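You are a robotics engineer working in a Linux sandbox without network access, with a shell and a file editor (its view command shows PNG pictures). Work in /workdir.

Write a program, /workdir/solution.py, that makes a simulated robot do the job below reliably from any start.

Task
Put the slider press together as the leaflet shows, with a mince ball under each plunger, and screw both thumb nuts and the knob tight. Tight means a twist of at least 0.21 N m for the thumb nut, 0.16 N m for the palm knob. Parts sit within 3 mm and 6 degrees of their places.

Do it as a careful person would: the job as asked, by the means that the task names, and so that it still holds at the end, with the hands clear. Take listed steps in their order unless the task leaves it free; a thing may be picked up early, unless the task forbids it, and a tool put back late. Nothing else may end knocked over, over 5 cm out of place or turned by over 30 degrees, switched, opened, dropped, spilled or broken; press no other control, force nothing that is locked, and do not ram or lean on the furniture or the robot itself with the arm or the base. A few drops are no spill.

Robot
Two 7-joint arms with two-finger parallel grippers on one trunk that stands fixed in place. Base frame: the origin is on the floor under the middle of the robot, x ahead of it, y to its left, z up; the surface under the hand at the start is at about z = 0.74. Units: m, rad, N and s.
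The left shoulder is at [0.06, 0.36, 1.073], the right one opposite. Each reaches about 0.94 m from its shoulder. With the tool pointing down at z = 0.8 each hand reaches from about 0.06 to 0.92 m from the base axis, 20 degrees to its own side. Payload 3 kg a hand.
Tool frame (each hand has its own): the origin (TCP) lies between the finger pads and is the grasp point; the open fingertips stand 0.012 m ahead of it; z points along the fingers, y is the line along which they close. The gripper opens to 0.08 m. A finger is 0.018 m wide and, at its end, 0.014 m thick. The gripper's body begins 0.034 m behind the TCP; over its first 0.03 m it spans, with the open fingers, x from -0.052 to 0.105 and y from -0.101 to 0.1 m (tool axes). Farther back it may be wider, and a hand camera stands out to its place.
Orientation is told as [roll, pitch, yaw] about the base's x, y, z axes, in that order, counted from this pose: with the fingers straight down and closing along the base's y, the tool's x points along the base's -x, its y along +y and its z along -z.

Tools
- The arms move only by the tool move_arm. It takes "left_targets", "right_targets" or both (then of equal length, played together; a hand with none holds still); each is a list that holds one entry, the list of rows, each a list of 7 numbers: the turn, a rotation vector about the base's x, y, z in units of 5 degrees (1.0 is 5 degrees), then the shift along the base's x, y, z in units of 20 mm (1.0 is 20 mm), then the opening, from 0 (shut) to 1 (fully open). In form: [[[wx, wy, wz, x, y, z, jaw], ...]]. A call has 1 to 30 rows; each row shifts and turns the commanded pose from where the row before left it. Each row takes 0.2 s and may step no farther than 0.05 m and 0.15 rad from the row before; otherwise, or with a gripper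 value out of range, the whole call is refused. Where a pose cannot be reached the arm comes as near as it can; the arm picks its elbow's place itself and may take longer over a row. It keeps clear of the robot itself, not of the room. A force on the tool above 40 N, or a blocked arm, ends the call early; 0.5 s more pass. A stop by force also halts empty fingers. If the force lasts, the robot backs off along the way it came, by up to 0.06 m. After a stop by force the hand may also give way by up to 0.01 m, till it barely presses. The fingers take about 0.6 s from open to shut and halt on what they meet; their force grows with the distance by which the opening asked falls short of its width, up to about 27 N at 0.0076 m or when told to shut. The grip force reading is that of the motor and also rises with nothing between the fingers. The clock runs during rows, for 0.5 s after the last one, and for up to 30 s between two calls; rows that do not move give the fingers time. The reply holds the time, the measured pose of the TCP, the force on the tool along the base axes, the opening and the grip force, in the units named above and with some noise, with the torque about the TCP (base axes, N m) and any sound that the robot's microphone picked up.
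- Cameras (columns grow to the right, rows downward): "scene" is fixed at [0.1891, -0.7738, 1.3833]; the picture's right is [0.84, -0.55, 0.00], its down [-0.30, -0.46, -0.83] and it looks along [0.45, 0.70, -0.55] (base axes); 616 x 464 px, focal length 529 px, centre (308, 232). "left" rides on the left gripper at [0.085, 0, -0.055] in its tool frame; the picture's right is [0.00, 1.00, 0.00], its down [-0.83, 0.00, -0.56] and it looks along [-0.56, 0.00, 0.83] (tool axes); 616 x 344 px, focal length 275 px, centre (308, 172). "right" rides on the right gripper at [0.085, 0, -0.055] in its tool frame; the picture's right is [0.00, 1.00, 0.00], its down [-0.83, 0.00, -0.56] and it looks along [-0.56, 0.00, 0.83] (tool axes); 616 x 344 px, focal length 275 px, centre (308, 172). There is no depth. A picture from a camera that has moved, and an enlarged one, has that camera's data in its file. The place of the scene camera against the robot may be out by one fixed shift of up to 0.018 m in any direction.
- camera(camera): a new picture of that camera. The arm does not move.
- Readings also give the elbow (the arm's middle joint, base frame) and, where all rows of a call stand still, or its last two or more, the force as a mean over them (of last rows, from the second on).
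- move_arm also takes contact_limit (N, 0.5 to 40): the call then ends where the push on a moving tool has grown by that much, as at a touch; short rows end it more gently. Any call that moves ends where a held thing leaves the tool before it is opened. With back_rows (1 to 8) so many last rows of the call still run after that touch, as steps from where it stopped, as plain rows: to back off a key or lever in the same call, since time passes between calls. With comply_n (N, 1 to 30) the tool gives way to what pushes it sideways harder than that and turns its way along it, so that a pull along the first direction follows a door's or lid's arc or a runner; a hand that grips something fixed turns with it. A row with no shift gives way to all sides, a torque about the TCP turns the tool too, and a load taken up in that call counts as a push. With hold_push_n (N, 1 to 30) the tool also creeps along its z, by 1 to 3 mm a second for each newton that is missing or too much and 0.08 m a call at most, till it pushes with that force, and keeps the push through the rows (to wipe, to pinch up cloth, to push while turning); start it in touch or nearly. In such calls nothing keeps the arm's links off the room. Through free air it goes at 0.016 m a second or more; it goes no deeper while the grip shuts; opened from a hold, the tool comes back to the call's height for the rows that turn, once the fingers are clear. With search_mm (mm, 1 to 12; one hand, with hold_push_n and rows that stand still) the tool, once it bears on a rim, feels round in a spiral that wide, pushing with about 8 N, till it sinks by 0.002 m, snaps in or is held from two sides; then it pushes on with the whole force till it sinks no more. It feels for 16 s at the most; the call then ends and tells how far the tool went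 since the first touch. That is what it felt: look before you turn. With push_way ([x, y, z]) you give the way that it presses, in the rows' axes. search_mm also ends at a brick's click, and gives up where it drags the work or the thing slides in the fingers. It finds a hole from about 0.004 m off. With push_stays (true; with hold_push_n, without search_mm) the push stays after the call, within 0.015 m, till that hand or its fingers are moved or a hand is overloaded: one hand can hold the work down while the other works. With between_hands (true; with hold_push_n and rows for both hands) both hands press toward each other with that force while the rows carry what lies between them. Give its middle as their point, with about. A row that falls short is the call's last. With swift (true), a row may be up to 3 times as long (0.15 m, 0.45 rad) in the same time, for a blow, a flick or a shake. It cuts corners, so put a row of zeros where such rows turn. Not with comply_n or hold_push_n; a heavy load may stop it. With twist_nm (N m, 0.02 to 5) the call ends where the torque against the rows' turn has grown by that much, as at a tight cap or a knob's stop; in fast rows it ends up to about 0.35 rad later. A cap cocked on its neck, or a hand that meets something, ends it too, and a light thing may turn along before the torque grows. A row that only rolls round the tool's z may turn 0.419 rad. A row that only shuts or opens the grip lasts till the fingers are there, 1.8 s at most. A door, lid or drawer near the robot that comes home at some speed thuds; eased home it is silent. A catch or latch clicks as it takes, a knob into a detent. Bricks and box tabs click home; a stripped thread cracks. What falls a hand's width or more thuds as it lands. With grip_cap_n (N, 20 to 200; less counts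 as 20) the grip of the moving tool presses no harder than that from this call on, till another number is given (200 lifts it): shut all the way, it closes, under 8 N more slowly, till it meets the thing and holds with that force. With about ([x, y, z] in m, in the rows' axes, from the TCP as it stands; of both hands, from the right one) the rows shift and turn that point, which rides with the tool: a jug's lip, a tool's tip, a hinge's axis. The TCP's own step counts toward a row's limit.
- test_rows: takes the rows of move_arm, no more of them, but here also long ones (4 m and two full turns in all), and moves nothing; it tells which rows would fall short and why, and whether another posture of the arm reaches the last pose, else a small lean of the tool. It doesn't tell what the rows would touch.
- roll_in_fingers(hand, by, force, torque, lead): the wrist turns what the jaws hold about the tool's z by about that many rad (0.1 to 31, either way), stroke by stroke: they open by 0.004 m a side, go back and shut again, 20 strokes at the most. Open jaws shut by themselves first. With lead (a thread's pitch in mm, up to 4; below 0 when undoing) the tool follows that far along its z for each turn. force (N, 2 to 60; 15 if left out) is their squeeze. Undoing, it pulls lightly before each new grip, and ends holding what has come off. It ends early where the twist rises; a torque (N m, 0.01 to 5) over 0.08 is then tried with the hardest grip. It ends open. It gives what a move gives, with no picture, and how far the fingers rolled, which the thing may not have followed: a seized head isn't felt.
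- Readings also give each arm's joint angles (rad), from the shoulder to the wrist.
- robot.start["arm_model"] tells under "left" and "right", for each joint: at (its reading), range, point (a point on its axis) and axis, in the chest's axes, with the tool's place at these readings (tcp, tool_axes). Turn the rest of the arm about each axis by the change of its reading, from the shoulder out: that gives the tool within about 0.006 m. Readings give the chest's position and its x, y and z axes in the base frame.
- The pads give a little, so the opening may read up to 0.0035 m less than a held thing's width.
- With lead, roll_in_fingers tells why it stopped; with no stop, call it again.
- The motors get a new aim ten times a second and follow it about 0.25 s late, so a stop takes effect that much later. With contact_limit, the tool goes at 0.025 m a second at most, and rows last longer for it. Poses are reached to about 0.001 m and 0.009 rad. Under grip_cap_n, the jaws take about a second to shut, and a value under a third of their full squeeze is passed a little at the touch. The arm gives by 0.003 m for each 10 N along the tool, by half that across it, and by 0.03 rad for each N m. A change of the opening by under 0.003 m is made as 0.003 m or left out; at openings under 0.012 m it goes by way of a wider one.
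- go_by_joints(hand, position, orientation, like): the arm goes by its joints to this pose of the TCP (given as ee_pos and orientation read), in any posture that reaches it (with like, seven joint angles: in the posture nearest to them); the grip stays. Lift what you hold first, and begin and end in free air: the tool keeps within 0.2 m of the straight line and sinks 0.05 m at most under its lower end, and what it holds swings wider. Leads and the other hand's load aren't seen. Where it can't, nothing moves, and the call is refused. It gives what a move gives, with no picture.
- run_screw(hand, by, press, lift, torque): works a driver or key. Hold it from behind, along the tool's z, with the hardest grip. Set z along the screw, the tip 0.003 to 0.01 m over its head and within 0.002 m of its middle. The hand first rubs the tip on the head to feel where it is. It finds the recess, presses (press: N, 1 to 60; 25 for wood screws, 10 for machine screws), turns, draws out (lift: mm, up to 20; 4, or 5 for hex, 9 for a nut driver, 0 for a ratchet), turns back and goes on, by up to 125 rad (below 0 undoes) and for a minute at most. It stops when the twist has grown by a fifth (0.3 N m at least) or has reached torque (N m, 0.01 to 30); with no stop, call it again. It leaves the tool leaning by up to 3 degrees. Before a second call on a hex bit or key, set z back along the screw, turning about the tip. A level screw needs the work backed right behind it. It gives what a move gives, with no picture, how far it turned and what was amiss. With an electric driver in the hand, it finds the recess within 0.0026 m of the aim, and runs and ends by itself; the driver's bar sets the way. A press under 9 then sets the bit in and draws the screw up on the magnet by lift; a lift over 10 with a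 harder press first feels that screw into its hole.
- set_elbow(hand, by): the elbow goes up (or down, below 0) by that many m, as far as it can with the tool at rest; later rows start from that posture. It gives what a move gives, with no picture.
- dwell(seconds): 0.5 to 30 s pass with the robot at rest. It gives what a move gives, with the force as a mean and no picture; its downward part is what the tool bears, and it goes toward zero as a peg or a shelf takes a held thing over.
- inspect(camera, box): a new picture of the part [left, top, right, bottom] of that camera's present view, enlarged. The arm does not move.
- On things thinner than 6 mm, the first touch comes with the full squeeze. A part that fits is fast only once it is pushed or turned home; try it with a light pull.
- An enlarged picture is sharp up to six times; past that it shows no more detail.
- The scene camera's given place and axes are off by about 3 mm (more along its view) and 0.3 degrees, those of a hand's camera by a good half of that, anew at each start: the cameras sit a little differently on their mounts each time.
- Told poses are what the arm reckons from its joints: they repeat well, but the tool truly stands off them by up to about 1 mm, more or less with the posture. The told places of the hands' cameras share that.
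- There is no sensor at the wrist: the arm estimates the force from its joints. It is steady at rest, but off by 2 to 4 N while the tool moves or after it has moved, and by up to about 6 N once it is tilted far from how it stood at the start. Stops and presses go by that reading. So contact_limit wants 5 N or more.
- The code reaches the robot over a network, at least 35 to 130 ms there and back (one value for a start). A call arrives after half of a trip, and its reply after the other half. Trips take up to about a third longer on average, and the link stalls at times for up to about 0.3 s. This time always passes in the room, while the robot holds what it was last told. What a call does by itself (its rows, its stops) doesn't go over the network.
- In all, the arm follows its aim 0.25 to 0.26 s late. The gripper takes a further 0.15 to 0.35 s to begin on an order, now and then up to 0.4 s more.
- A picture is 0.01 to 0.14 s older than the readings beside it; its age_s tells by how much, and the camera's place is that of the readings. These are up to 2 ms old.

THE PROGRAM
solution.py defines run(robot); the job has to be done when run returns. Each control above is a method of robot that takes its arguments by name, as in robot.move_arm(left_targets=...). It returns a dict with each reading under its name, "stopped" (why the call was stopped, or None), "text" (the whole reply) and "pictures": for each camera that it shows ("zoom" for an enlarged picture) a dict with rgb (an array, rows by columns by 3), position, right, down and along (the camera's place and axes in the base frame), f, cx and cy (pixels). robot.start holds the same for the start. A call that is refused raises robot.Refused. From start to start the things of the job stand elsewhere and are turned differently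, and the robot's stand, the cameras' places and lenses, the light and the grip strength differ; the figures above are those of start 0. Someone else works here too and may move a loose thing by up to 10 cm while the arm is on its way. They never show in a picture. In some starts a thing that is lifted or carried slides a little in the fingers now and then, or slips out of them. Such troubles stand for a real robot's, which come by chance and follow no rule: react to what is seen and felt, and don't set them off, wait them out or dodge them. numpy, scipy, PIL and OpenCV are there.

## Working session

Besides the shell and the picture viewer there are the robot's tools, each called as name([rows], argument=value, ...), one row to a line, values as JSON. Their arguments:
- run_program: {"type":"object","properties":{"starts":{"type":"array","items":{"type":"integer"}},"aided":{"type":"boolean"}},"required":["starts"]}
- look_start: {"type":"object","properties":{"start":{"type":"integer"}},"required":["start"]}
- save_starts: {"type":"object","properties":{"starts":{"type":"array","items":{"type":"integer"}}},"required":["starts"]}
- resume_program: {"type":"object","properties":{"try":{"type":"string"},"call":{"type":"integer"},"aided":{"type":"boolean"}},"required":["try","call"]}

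Start 0 reads:
clock: 0.0
left_ee_pos: [0.5127, 0.2658, 1.0174]
left_orientation: [0.0, 0.0, 0.002]
left_ft_force: [0.0, 0.0, 0.0]
left_ft_torque: [0.0, 0.0, 0.0]
left_finger_gap: 0.08
left_grasp_force: 0.1
left_joint angles: [0.113, -0.187, 0.091, 2.429, 0.021, 0.899, 0.188]
left_elbow: [0.0811, 0.35, 1.3989]
right_ee_pos: [0.6071, -0.1985, 1.0517]
right_orientation: [0.0, 0.0, 0.0]
right_ft_force: [0.0, 0.0, 0.0]
right_ft_torque: [0.0, 0.0, 0.0]
right_finger_gap: 0.08
right_grasp_force: 0.0
right_joint angles: [0.197, 0.086, 0.093, 2.012, -0.009, 1.044, 0.293]
right_elbow: [0.1651, -0.3311, 1.3808]
chest position: [-0.0001, 0.0002, 1.0731]
chest axes: [[1.0, 0.0, 0.0], [0.0, 1.0, 0.0], [0.0, 0.0, 1.0]]
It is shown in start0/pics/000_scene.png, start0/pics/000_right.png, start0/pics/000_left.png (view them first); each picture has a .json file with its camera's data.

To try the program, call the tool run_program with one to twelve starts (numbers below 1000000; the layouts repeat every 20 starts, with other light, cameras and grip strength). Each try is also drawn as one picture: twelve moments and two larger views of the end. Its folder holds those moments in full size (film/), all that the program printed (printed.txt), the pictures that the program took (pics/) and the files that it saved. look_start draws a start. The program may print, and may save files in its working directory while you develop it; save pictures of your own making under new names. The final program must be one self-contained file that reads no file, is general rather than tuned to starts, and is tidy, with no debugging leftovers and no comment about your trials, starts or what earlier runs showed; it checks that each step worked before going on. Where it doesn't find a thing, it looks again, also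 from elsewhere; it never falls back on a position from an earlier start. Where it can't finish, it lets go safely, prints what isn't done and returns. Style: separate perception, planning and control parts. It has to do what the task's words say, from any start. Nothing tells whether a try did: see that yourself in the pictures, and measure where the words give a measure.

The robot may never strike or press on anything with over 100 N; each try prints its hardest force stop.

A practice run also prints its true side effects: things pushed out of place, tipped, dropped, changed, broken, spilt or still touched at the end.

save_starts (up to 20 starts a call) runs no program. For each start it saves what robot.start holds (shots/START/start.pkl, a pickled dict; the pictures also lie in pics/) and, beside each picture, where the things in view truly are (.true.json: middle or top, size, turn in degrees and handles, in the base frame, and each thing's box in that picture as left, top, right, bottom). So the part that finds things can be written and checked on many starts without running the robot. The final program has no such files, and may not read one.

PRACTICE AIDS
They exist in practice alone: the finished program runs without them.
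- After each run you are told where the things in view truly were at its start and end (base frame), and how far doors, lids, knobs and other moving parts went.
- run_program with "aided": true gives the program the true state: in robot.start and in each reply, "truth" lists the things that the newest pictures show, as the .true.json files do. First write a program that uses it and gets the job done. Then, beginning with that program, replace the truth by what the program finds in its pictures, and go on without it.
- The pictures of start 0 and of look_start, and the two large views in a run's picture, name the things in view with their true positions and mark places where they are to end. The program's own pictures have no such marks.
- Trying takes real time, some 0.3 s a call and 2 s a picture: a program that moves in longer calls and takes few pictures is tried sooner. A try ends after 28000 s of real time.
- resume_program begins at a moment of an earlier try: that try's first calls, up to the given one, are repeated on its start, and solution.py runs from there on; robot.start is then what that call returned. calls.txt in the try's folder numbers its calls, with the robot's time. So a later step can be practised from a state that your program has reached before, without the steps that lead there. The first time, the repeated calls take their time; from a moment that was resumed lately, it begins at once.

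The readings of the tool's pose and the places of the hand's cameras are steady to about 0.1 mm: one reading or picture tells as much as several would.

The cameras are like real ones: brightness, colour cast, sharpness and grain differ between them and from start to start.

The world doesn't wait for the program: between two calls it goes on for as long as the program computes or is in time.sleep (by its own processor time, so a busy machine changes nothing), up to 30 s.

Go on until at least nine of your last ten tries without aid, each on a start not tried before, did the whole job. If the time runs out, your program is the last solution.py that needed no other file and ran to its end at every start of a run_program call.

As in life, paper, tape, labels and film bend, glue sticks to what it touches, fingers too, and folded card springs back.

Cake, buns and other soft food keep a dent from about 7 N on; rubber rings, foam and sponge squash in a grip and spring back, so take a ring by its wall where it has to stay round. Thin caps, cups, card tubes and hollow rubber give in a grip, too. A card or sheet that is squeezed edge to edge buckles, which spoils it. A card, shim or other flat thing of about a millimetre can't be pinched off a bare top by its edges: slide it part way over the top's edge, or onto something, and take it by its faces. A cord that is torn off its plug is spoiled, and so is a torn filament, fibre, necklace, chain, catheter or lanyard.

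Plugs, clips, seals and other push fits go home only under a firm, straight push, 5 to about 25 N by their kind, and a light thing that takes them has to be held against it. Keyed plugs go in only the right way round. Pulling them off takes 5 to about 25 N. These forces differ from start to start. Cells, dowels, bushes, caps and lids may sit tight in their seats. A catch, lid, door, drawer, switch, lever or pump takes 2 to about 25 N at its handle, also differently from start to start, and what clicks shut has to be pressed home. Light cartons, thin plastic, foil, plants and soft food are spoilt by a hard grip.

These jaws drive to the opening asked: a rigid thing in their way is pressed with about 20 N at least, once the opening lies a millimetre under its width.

```bash
cd /workdir; ls -laR . | head -50; cat start0/pics/*.json; nproc; free -g
```

```text
.:
total 16
drwxr-xr-x  4 agent agent 4096 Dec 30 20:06 .
drwxr-xr-x 22 root  root  4096 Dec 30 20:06 ..
drwxr-xr-x  2 agent agent 4096 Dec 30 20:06 pics
drwxr-xr-x  3 agent agent 4096 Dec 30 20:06 start0

./pics:
total 8
drwxr-xr-x 2 agent agent 4096 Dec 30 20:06 .
drwxr-xr-x 4 agent agent 4096 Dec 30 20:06 ..

./start0:
total 12
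drwxr-xr-x 3 agent agent 4096 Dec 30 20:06 .
drwxr-xr-x 4 agent agent 4096 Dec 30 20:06 ..
drwxr-xr-x 2 agent agent 4096 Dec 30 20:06 pics

./start0/pics:
total 1108
drwxr-xr-x 2 agent agent   4096 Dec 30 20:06 .
drwxr-xr-x 3 agent agent   4096 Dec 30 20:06 ..
-rw-r--r-- 1 agent agent    193 Jan  1  1970 000_left.json
-rw-r--r-- 1 agent agent 339941 Jan  1  1970 000_left.png
-rw-r--r-- 1 agent agent    195 Jan  1  1970 000_right.json
-rw-r--r-- 1 agent agent 335937 Jan  1  1970 000_right.png
-rw-r--r-- 1 agent agent    198 Jan  1  1970 000_scene.json
-rw-r--r-- 1 agent agent 433947 Jan  1  1970 000_scene.png
{"position": [0.428, 0.2639, 1.0719], "right": [0.0007, 1.0, -0.0005], "down": [0.8278, -0.0003, 0.561], "along": [0.561, -0.001, -0.8278], "f": 275.4, "cx": 308.0, "cy": 172.0, "age_s": 0.026}{"position": [0.522, -0.1987, 1.1066], "right": [0.0019, 1.0, -0.0004], "down": [0.8279, -0.0013, 0.561], "along": [0.561, -0.0013, -0.8279], "f": 275.4, "cx": 308.0, "cy": 172.0, "age_s": 0.048}{"position": [0.1891, -0.7738, 1.3833], "right": [0.8377, -0.5461, 0.0], "down": [-0.3025, -0.464, -0.8326], "along": [0.4547, 0.6974, -0.5539], "f": 529.0, "cx": 308.0, "cy": 232.0, "age_s": 0.088}2
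               total        used        free      shared  buff/cache   available
Mem:               3           0           3           0           0           3
Swap:              0           0           0
```

View /workdir/start0/pics/000_scene.png

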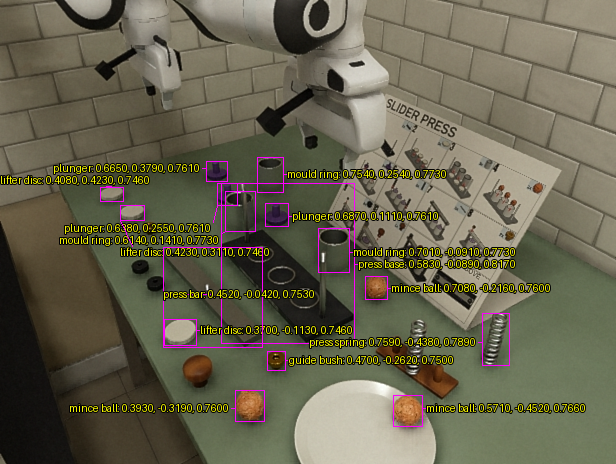

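View /workdir/start0/pics/000_right.png

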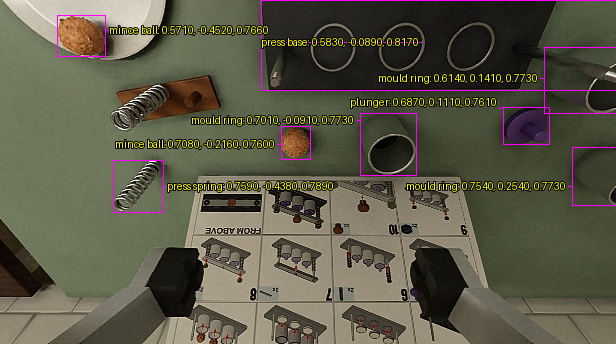

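View /workdir/start0/pics/000_left.png

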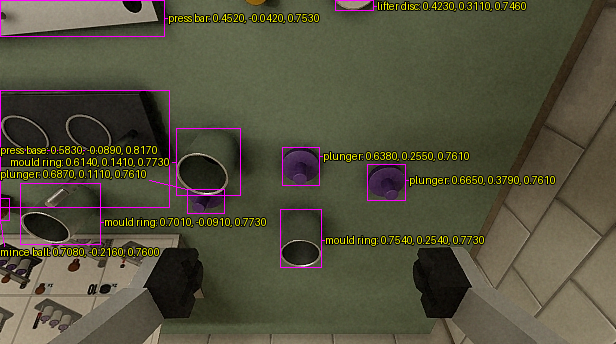

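save_starts(starts=[0,1,2,3,4,5,6,7,8,9,10,11,12,13,14,15,16,17,18,19])

```text
shots/0: start.pkl, pics/000_scene.true.json, pics/000_right.true.json, pics/000_left.true.json
shots/1: start.pkl, pics/000_scene.true.json, pics/000_right.true.json, pics/000_left.true.json
shots/2: start.pkl, pics/000_scene.true.json, pics/000_right.true.json, pics/000_left.true.json
shots/3: start.pkl, pics/000_scene.true.json, pics/000_right.true.json, pics/000_left.true.json
shots/4: start.pkl, pics/000_scene.true.json, pics/000_right.true.json, pics/000_left.true.json
shots/5: start.pkl, pics/000_scene.true.json, pics/000_right.true.json, pics/000_left.true.json
shots/6: start.pkl, pics/000_scene.true.json, pics/000_right.true.json, pics/000_left.true.json
shots/7: start.pkl, pics/000_scene.true.json, pics/000_right.true.json, pics/000_left.true.json
shots/8: start.pkl, pics/000_scene.true.json, pics/000_right.true.json, pics/000_left.true.json
shots/9: start.pkl, pics/000_scene.true.json, pics/000_right.true.json, pics/000_left.true.json
shots/10: start.pkl, pics/000_scene.true.json, pics/000_right.true.json, pics/000_left.true.json
shots/11: start.pkl, pics/000_scene.true.json, pics/000_right.true.json, pics/000_left.true.json
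shots/12: start.pkl, pics/000_scene.true.json, pics/000_right.true.json, pics/000_left.true.json
shots/13: start.pkl, pics/000_scene.true.json, pics/000_right.true.json, pics/000_left.true.json
shots/14: start.pkl, pics/000_scene.true.json, pics/000_right.true.json, pics/000_left.true.json
shots/15: start.pkl, pics/000_scene.true.json, pics/000_right.true.json, pics/000_left.true.json
shots/16: start.pkl, pics/000_scene.true.json, pics/000_right.true.json, pics/000_left.true.json
shots/17: start.pkl, pics/000_scene.true.json, pics/000_right.true.json, pics/000_left.true.json
shots/18: start.pkl, pics/000_scene.true.json, pics/000_right.true.json, pics/000_left.true.json
shots/19: start.pkl, pics/000_scene.true.json, pics/000_right.true.json, pics/000_left.true.json
```

```bash
cd /workdir; ls -R shots | head -30; cat shots/0/pics/*scene.true.json; python3 -c "
import cv2,numpy,scipy,PIL,sys;print(cv2.__version__,numpy.__version__,scipy.__version__,PIL.__version__,sys.version)"; pip list 2>/dev/null
```

```text
shots:
0
1
10
11
12
13
14
15
16
17
18
19
2
3
4
5
6
7
8
9

shots/0:
pics
start.pkl

shots/0/pics:
000_left.json
000_left.png
000_left.true.json
{"time_s": 0.0, "things": [{"name": "press base", "centre": [0.583, -0.089, 0.817], "size": [0.32, 0.1, 0.155], "yaw": -89.0, "tilt": 0, "foot_top_z": [0.74, 0.895], "box": [221, 183, 354, 343]}, {"name": "lifter disc", "centre": [0.37, -0.113, 0.746], "size": [0.053, 0.053, 0.012], "yaw": -137.0, "tilt": 0, "foot_top_z": [0.74, 0.752], "box": [164, 319, 196, 345]}, {"name": "mould ring", "centre": [0.701, -0.091, 0.773], "size": [0.06, 0.06, 0.066], "yaw": 113.0, "tilt": 0, "foot_top_z": [0.74, 0.806], "box": [318, 228, 349, 272]}, {"name": "mince ball", "centre": [0.393, -0.319, 0.76], "size": [0.041, 0.041, 0.041], "yaw":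 -161.0, "tilt": 0, "foot_top_z": [0.74, 0.781], "box": [235, 390, 264, 421]}, {"name": "plunger", "centre": [0.638, 0.255, 0.761], "size": [0.052, 0.052, 0.041], "yaw": -70.0, "tilt": 0, "foot_top_z": [0.74, 0.781], "box": [217, 183, 237, 205]}, {"name": "lifter disc", "centre": [0.408, 0.423, 0.746], "size": [0.053, 0.053, 0.012], "yaw": 173.0, "tilt": 0, "foot_top_z": [0.74, 0.752], "box": [100, 187, 123, 201]}, {"name": "mould ring", "centre": [0.614, 0.141, 0.773], "size": [0.06, 0.06, 0.066], "yaw": -178.0, "tilt": 0, "foot_top_z": [0.74, 0.806], "box": [225, 191, 255, 231]}, {"name": "mince ball", "centre": [0.571, -0.452, 0.766], "size": [0.041, 0.041, 0.041], "yaw": -55.0, "tilt": 1, "foot_top_z": [0.745, 0.787], "box": [393, 395, 422, 426]}, {"name": "plunger", "centre": [0.687, 0.111, 0.761], "size": [0.052, 0.052, 0.041], "yaw": 86.0, "tilt": 0, "foot_top_z": [0.74, 0.781], "box": [265, 203, 288, 226]}, {"name": "lifter disc", "centre": [0.423, 0.311, 0.746], "size": [0.053, 0.053, 0.012], "yaw": 36.0, "tilt": 0, "foot_top_z": [0.74, 0.752], "box": [120, 205, 144, 220]}, {"name": "mould ring", "centre": [0.754, 0.254, 0.773], "size": [0.06, 0.06, 0.066], "yaw": -163.0, "tilt": 0, "foot_top_z": [0.74, 0.806], "box": [257, 157, 283, 192]}, {"name": "mince ball", "centre": [0.708, -0.216, 0.76], "size": [0.041, 0.041, 0.041], "yaw": 104.0, "tilt": 0, "foot_top_z": [0.74, 0.781], "box": [365, 276, 387, 299]}, {"name": "plunger", "centre": [0.665, 0.379, 0.761], "size": [0.052, 0.052, 0.041], "yaw": -107.0, "tilt": 0, "foot_top_z": [0.74, 0.781], "box": [206, 161, 227, 181]}, {"name": "press bar", "centre": [0.452, -0.042, 0.753], "size": [0.31, 0.036, 0.026], "yaw": -86.0, "tilt": 0, "foot_top_z": [0.74, 0.766], "box": [163, 247, 262, 347]}, {"name": "press spring",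 "centre": [0.759, -0.438, 0.789], "size": [0.025, 0.025, 0.098], "yaw": -14.0, "tilt": 0, "foot_top_z": [0.74, 0.838], "box": [482, 313, 509, 365]}, {"name": "guide bush", "centre": [0.47, -0.262, 0.75], "size": [0.028, 0.028, 0.021], "yaw": -72.0, "tilt": 0, "foot_top_z": [0.74, 0.761], "box": [267, 351, 285, 370]}]}4.12.0 2.3.5 1.16.1 12.3.0 3.13.15 (main, Aug  5 2026, 12:25:43) [GCC 15.3.0]
```

```bash
cd /workdir; python3 -c "
import pickle,json
s=pickle.load(open('shots/0/start.pkl','rb'))
for k,v in s.items():
    if k=='pictures':
        for c,p in v.items(): print(c,{a:(b.shape if a=='rgb' else b) for a,b in p.items()})
    else: print(k,repr(v))
for i in range(20):
    T={}
    for c in ['scene','left','right']:
        for t in json.load(open(f'shots/{i}/pics/000_{c}.true.json'))['things']:
            T[(t['name'],tuple(t['centre']))]=t
    print('---',i)
    for k in sorted(T):
        t=T[k]; print('  ',{a:b for a,b in t.items() if a!='box'}) if i<3 else None
    print(len(T))
"
```

```text
stopped None
text 'clock: 0.0\nleft_ee_pos: [0.5127, 0.2658, 1.0174]\nleft_orientation: [0.0, 0.0, 0.002]\nleft_ft_force: [0.0, 0.0, 0.0]\nleft_ft_torque: [0.0, 0.0, 0.0]\nleft_finger_gap: 0.08\nleft_grasp_force: 0.1\nleft_joint angles: [0.113, -0.187, 0.091, 2.429, 0.021, 0.899, 0.188]\nleft_elbow: [0.0811, 0.35, 1.3989]\nright_ee_pos: [0.6071, -0.1985, 1.0517]\nright_orientation: [0.0, 0.0, 0.0]\nright_ft_force: [0.0, 0.0, 0.0]\nright_ft_torque: [0.0, 0.0, 0.0]\nright_finger_gap: 0.08\nright_grasp_force: 0.0\nright_joint angles: [0.197, 0.086, 0.093, 2.012, -0.009, 1.044, 0.293]\nright_elbow: [0.1651, -0.3311, 1.3808]\nchest position: [-0.0001, 0.0002, 1.0731]\nchest axes: [[1.0, 0.0, 0.0], [0.0, 1.0, 0.0], [0.0, 0.0, 1.0]]'
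clock 0.0
left_ee_pos [0.5127, 0.2658, 1.0174]
left_orientation [0.0, 0.0, 0.002]
left_ft_force [0.0, 0.0, 0.0]
left_ft_torque [0.0, 0.0, 0.0]
left_finger_gap 0.08
left_grasp_force 0.1
left_joint angles [0.113, -0.187, 0.091, 2.429, 0.021, 0.899, 0.188]
left_elbow [0.0811, 0.35, 1.3989]
right_ee_pos [0.6071, -0.1985, 1.0517]
right_orientation [0.0, 0.0, 0.0]
right_ft_force [0.0, 0.0, 0.0]
right_ft_torque [0.0, 0.0, 0.0]
right_finger_gap 0.08
right_grasp_force 0.0
right_joint angles [0.197, 0.086, 0.093, 2.012, -0.009, 1.044, 0.293]
right_elbow [0.1651, -0.3311, 1.3808]
chest position [-0.0001, 0.0002, 1.0731]
chest axes [[1.0, 0.0, 0.0], [0.0, 1.0, 0.0], [0.0, 0.0, 1.0]]
scene {'position': array([ 0.1891, -0.7738,  1.3833]), 'right': array([ 0.8377, -0.5461,  0.    ]), 'down': array([-0.3025, -0.464 , -0.8326]), 'along': array([ 0.4547,  0.6974, -0.5539]), 'f': 529.0, 'cx': 308.0, 'cy': 232.0, 'age_s': 0.088, 'rgb': (464, 616, 3)}
right {'position': array([ 0.522 , -0.1987,  1.1066]), 'right': array([ 1.9e-03,  1.0e+00, -4.0e-04]), 'down': array([ 0.8279, -0.0013,  0.561 ]), 'along': array([ 0.561 , -0.0013, -0.8279]), 'f': 275.4, 'cx': 308.0, 'cy': 172.0, 'age_s': 0.048, 'rgb': (344, 616, 3)}
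left {'position': array([0.428 , 0.2639, 1.0719]), 'right': array([ 7.e-04,  1.e+00, -5.e-04]), 'down': array([ 8.278e-01, -3.000e-04,  5.610e-01]), 'along': array([ 0.561 , -0.001 , -0.8278]), 'f': 275.4, 'cx': 308.0, 'cy': 172.0, 'age_s': 0.026, 'rgb': (344, 616, 3)}
arm_model {'left': {'at': [0.11292, -0.18675, 0.09058, 2.4288, 0.02164, 0.89919, 0.18937], 'range': [[-2.86234, 2.86234], [-1.72788, 1.72788], [-2.86234, 2.86234], [0.10472, 3.03687], [-2.86234, 2.86234], [-0.57596, 3.12414], [-3.64774, 2.07694]], 'point': [[0.06, 0.36, 0.0], [0.06, 0.36, 0.0], [0.0017, 0.3666, 0.3105], [0.0811, 0.3501, 0.3258], [0.4264, 0.2824, 0.1513], [0.4264, 0.2824, 0.1513], [0.5128, 0.2659, 0.0443]], 'axis': [[0.0, 0.0, -1.0], [0.1127, 0.9936, 0.0], [0.1845, -0.0209, -0.9826], [0.2005, 0.9795, 0.0168], [-0.7688, 0.1467, 0.6225], [0.1873, 0.9823, -0.0002], [0.0004, 0.0001, 1.0]], 'slides': [False, False, False, False, False, False, False], 'tcp': [0.5128, 0.2659, -0.0557], 'tool_axes': [[-1.0, -0.001, 0.0004], [-0.001, 1.0, -0.0001], [-0.0004, -0.0001, -1.0]]}, 'right': {'at': [0.19652, 0.0857, 0.09285, 2.01324, -0.00908, 1.04336, 0.29374], 'range': [[-2.86234, 2.86234], [-1.72788, 1.72788], [-2.86234, 2.86234], [0.10472, 3.03687], [-2.86234, 2.86234], [-0.57596, 3.12414], [-3.64774, 2.07694]], 'point': [[0.06, -0.36, 0.0], [0.06, -0.36, 0.0], [0.0865, -0.3547, 0.3148], [0.1653, -0.3312, 0.3078], [0.5228, -0.2239, 0.1857], [0.5228, -0.2239, 0.1857], [0.607, -0.1984, 0.0787]], 'axis': [[0.0, 0.0, 1.0], [-0.1953, 0.9807, 0.0], [0.0839, 0.0167, 0.9963], [-0.2851, 0.9585, 0.0079], [0.827, 0.2501, -0.5036], [-0.2895, 0.9572, 0.0], [-0.0003, -0.0001, -1.0]], 'slides': [False, False, False, False, False, False, False], 'tcp': [0.607, -0.1984, -0.0213], 'tool_axes': [[-1.0, 0.0001, 0.0003], [0.0001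, 1.0, -0.0001], [-0.0003, -0.0001, -1.0]]}}
--- 0
   {'name': 'guide bush', 'centre': [0.47, -0.262, 0.75], 'size': [0.028, 0.028, 0.021], 'yaw': -72.0, 'tilt': 0, 'foot_top_z': [0.74, 0.761]}
   {'name': 'lifter disc', 'centre': [0.37, -0.113, 0.746], 'size': [0.053, 0.053, 0.012], 'yaw': -137.0, 'tilt': 0, 'foot_top_z': [0.74, 0.752]}
   {'name': 'lifter disc', 'centre': [0.408, 0.423, 0.746], 'size': [0.053, 0.053, 0.012], 'yaw': 173.0, 'tilt': 0, 'foot_top_z': [0.74, 0.752]}
   {'name': 'lifter disc', 'centre': [0.423, 0.311, 0.746], 'size': [0.053, 0.053, 0.012], 'yaw': 36.0, 'tilt': 0, 'foot_top_z': [0.74, 0.752]}
   {'name': 'mince ball', 'centre': [0.393, -0.319, 0.76], 'size': [0.041, 0.041, 0.041], 'yaw': -161.0, 'tilt': 0, 'foot_top_z': [0.74, 0.781]}
   {'name': 'mince ball', 'centre': [0.571, -0.452, 0.766], 'size': [0.041, 0.041, 0.041], 'yaw': -55.0, 'tilt': 1, 'foot_top_z': [0.745, 0.787]}
   {'name': 'mince ball', 'centre': [0.708, -0.216, 0.76], 'size': [0.041, 0.041, 0.041], 'yaw': 104.0, 'tilt': 0, 'foot_top_z': [0.74, 0.781]}
   {'name': 'mould ring', 'centre': [0.614, 0.141, 0.773], 'size': [0.06, 0.06, 0.066], 'yaw': -178.0, 'tilt': 0, 'foot_top_z': [0.74, 0.806]}
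   {'name': 'mould ring', 'centre': [0.701, -0.091, 0.773], 'size': [0.06, 0.06, 0.066], 'yaw': 113.0, 'tilt': 0, 'foot_top_z': [0.74, 0.806]}
   {'name': 'mould ring', 'centre': [0.754, 0.254, 0.773], 'size': [0.06, 0.06, 0.066], 'yaw': -163.0, 'tilt': 0, 'foot_top_z': [0.74, 0.806]}
   {'name': 'plunger', 'centre': [0.638, 0.255, 0.761], 'size': [0.052, 0.052, 0.041], 'yaw': -70.0, 'tilt': 0, 'foot_top_z': [0.74, 0.781]}
   {'name': 'plunger', 'centre': [0.665, 0.379, 0.761], 'size': [0.052, 0.052, 0.041], 'yaw': -107.0, 'tilt': 0, 'foot_top_z': [0.74, 0.781]}
   {'name': 'plunger', 'centre': [0.687, 0.111, 0.761], 'size': [0.052, 0.052, 0.041], 'yaw': 86.0, 'tilt': 0, 'foot_top_z': [0.74, 0.781]}
   {'name': 'press bar', 'centre': [0.452, -0.042, 0.753], 'size': [0.31, 0.036, 0.026], 'yaw': -86.0, 'tilt': 0, 'foot_top_z': [0.74, 0.766]}
   {'name': 'press base', 'centre': [0.583, -0.089, 0.817], 'size': [0.32, 0.1, 0.155], 'yaw': -89.0, 'tilt': 0, 'foot_top_z': [0.74, 0.895]}
   {'name': 'press spring', 'centre': [0.759, -0.438, 0.789], 'size': [0.025, 0.025, 0.098], 'yaw': -14.0, 'tilt': 0, 'foot_top_z': [0.74, 0.838]}
16
--- 1
   {'name': 'guide bush', 'centre': [0.363, -0.148, 0.75], 'size': [0.028, 0.028, 0.021], 'yaw': -77.0, 'tilt': 0, 'foot_top_z': [0.74, 0.761]}
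   {'name': 'lifter disc', 'centre': [0.421, 0.15, 0.746], 'size': [0.053, 0.053, 0.012], 'yaw': 80.0, 'tilt': 0, 'foot_top_z': [0.74, 0.752]}
   {'name': 'lifter disc', 'centre': [0.423, 0.298, 0.746], 'size': [0.053, 0.053, 0.012], 'yaw': 117.0, 'tilt': 0, 'foot_top_z': [0.74, 0.752]}
   {'name': 'lifter disc', 'centre': [0.53, 0.074, 0.746], 'size': [0.053, 0.053, 0.012], 'yaw': -71.0, 'tilt': 0, 'foot_top_z': [0.74, 0.752]}
   {'name': 'mince ball', 'centre': [0.501, -0.438, 0.765], 'size': [0.041, 0.041, 0.041], 'yaw': -18.0, 'tilt': 0, 'foot_top_z': [0.745, 0.786]}
   {'name': 'mince ball', 'centre': [0.683, -0.196, 0.76], 'size': [0.041, 0.041, 0.041], 'yaw': -106.0, 'tilt': 0, 'foot_top_z': [0.74, 0.781]}
   {'name': 'mince ball', 'centre': [0.705, -0.432, 0.76], 'size': [0.041, 0.041, 0.041], 'yaw': -102.0, 'tilt': 0, 'foot_top_z': [0.74, 0.781]}
   {'name': 'mould ring', 'centre': [0.524, 0.317, 0.773], 'size': [0.06, 0.06, 0.066], 'yaw': -96.0, 'tilt': 0, 'foot_top_z': [0.74, 0.806]}
   {'name': 'mould ring', 'centre': [0.614, 0.094, 0.773], 'size': [0.06, 0.06, 0.066], 'yaw': -82.0, 'tilt': 0, 'foot_top_z': [0.74, 0.806]}
   {'name': 'mould ring', 'centre': [0.801, 0.086, 0.773], 'size': [0.06, 0.06, 0.066], 'yaw': -6.0, 'tilt': 0, 'foot_top_z': [0.74, 0.806]}
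   {'name': 'plunger', 'centre': [0.309, 0.212, 0.761], 'size': [0.052, 0.052, 0.041], 'yaw': 18.0, 'tilt': 0, 'foot_top_z': [0.74, 0.781]}
   {'name': 'plunger', 'centre': [0.522, 0.198, 0.761], 'size': [0.052, 0.052, 0.041], 'yaw': -123.0, 'tilt': 0, 'foot_top_z': [0.74, 0.781]}
   {'name': 'plunger', 'centre': [0.639, -0.028, 0.761], 'size': [0.052, 0.052, 0.041], 'yaw': -96.0, 'tilt': 0, 'foot_top_z': [0.74, 0.781]}
   {'name': 'press bar', 'centre': [0.425, -0.143, 0.753], 'size': [0.31, 0.036, 0.026], 'yaw': -89.0, 'tilt': 0, 'foot_top_z': [0.74, 0.766]}
   {'name': 'press base', 'centre': [0.519, -0.141, 0.817], 'size': [0.32, 0.1, 0.155], 'yaw': -89.0, 'tilt': 0, 'foot_top_z': [0.74, 0.895]}
   {'name': 'press spring', 'centre': [0.64, -0.578, 0.789], 'size': [0.025, 0.025, 0.098], 'yaw': 152.0, 'tilt': 0, 'foot_top_z': [0.74, 0.838]}
16
--- 2
   {'name': 'guide bush', 'centre': [0.314, -0.307, 0.75], 'size': [0.028, 0.028, 0.021], 'yaw': 42.0, 'tilt': 0, 'foot_top_z': [0.74, 0.761]}
   {'name': 'lifter disc', 'centre': [0.272, 0.101, 0.746], 'size': [0.053, 0.053, 0.012], 'yaw': 102.0, 'tilt': 0, 'foot_top_z': [0.74, 0.752]}
   {'name': 'lifter disc', 'centre': [0.371, 0.209, 0.746], 'size': [0.053, 0.053, 0.012], 'yaw': 178.0, 'tilt': 0, 'foot_top_z': [0.74, 0.752]}
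   {'name': 'mince ball', 'centre': [0.491, -0.607, 0.76], 'size': [0.041, 0.041, 0.041], 'yaw': 122.0, 'tilt': 0, 'foot_top_z': [0.74, 0.781]}
   {'name': 'mince ball', 'centre': [0.523, -0.342, 0.76], 'size': [0.041, 0.041, 0.041], 'yaw': 3.0, 'tilt': 0, 'foot_top_z': [0.74, 0.781]}
   {'name': 'mince ball', 'centre': [0.683, -0.336, 0.76], 'size': [0.041, 0.041, 0.041], 'yaw': 160.0, 'tilt': 0, 'foot_top_z': [0.74, 0.781]}
   {'name': 'mould ring', 'centre': [0.465, 0.143, 0.773], 'size': [0.06, 0.06, 0.066], 'yaw': -37.0, 'tilt': 0, 'foot_top_z': [0.74, 0.806]}
   {'name': 'mould ring', 'centre': [0.59, 0.075, 0.773], 'size': [0.06, 0.06, 0.066], 'yaw': 90.0, 'tilt': 0, 'foot_top_z': [0.74, 0.806]}
   {'name': 'mould ring', 'centre': [0.754, 0.186, 0.773], 'size': [0.06, 0.06, 0.066], 'yaw': 89.0, 'tilt': 0, 'foot_top_z': [0.74, 0.806]}
   {'name': 'plunger', 'centre': [0.52, 0.375, 0.761], 'size': [0.052, 0.052, 0.041], 'yaw': 52.0, 'tilt': 0, 'foot_top_z': [0.74, 0.781]}
   {'name': 'plunger', 'centre': [0.636, 0.152, 0.761], 'size': [0.052, 0.052, 0.041], 'yaw': -90.0, 'tilt': 0, 'foot_top_z': [0.74, 0.781]}
   {'name': 'plunger', 'centre': [0.682, -0.103, 0.761], 'size': [0.052, 0.052, 0.041], 'yaw': 103.0, 'tilt': 0, 'foot_top_z': [0.74, 0.781]}
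   {'name': 'press bar', 'centre': [0.388, -0.183, 0.753], 'size': [0.31, 0.036, 0.026], 'yaw': -89.0, 'tilt': 0, 'foot_top_z': [0.74, 0.766]}
   {'name': 'press base', 'centre': [0.552, -0.137, 0.817], 'size': [0.32, 0.1, 0.155], 'yaw': -101.0, 'tilt': 0, 'foot_top_z': [0.74, 0.895]}
   {'name': 'press spring', 'centre': [0.686, -0.26, 0.789], 'size': [0.025, 0.025, 0.098], 'yaw': -49.0, 'tilt': 0, 'foot_top_z': [0.74, 0.838]}
   {'name': 'press spring', 'centre': [0.708, -0.462, 0.789], 'size': [0.025, 0.025, 0.098], 'yaw': -41.0, 'tilt': 0, 'foot_top_z': [0.74, 0.838]}
16
--- 3
16
--- 4
16
--- 5
16
--- 6
16
--- 7
16
--- 8
16
--- 9
16
--- 10
16
--- 11
16
--- 12
16
--- 13
16
--- 14
16
--- 15
16
--- 16
16
--- 17
16
--- 18
16
--- 19
16
```

```bash
cd /workdir; mkdir -p v; python3 -c "
import pickle,numpy as np,cv2
for g in range(5):
    ims=[pickle.load(open(f'shots/{i}/start.pkl','rb'))['pictures']['scene']['rgb'] for i in range(g*4,g*4+4)]
    print([i.shape for i in ims])
    m=np.vstack([np.hstack(ims[:2]),np.hstack(ims[2:])])
    m=cv2.resize(m,None,fx=1.4,fy=1.4,interpolation=cv2.INTER_CUBIC)
    cv2.imwrite(f'v/sc{g}.png',m[...,::-1])
"
```

```text
[(464, 616, 3), (464, 616, 3), (464, 616, 3), (464, 616, 3)]
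[(464, 616, 3), (464, 616, 3), (464, 616, 3), (464, 616, 3)]
[(464, 616, 3), (464, 616, 3), (464, 616, 3), (464, 616, 3)]
[(464, 616, 3), (464, 616, 3), (464, 616, 3), (464, 616, 3)]
[(464, 616, 3), (464, 616, 3), (464, 616, 3), (464, 616, 3)]
```

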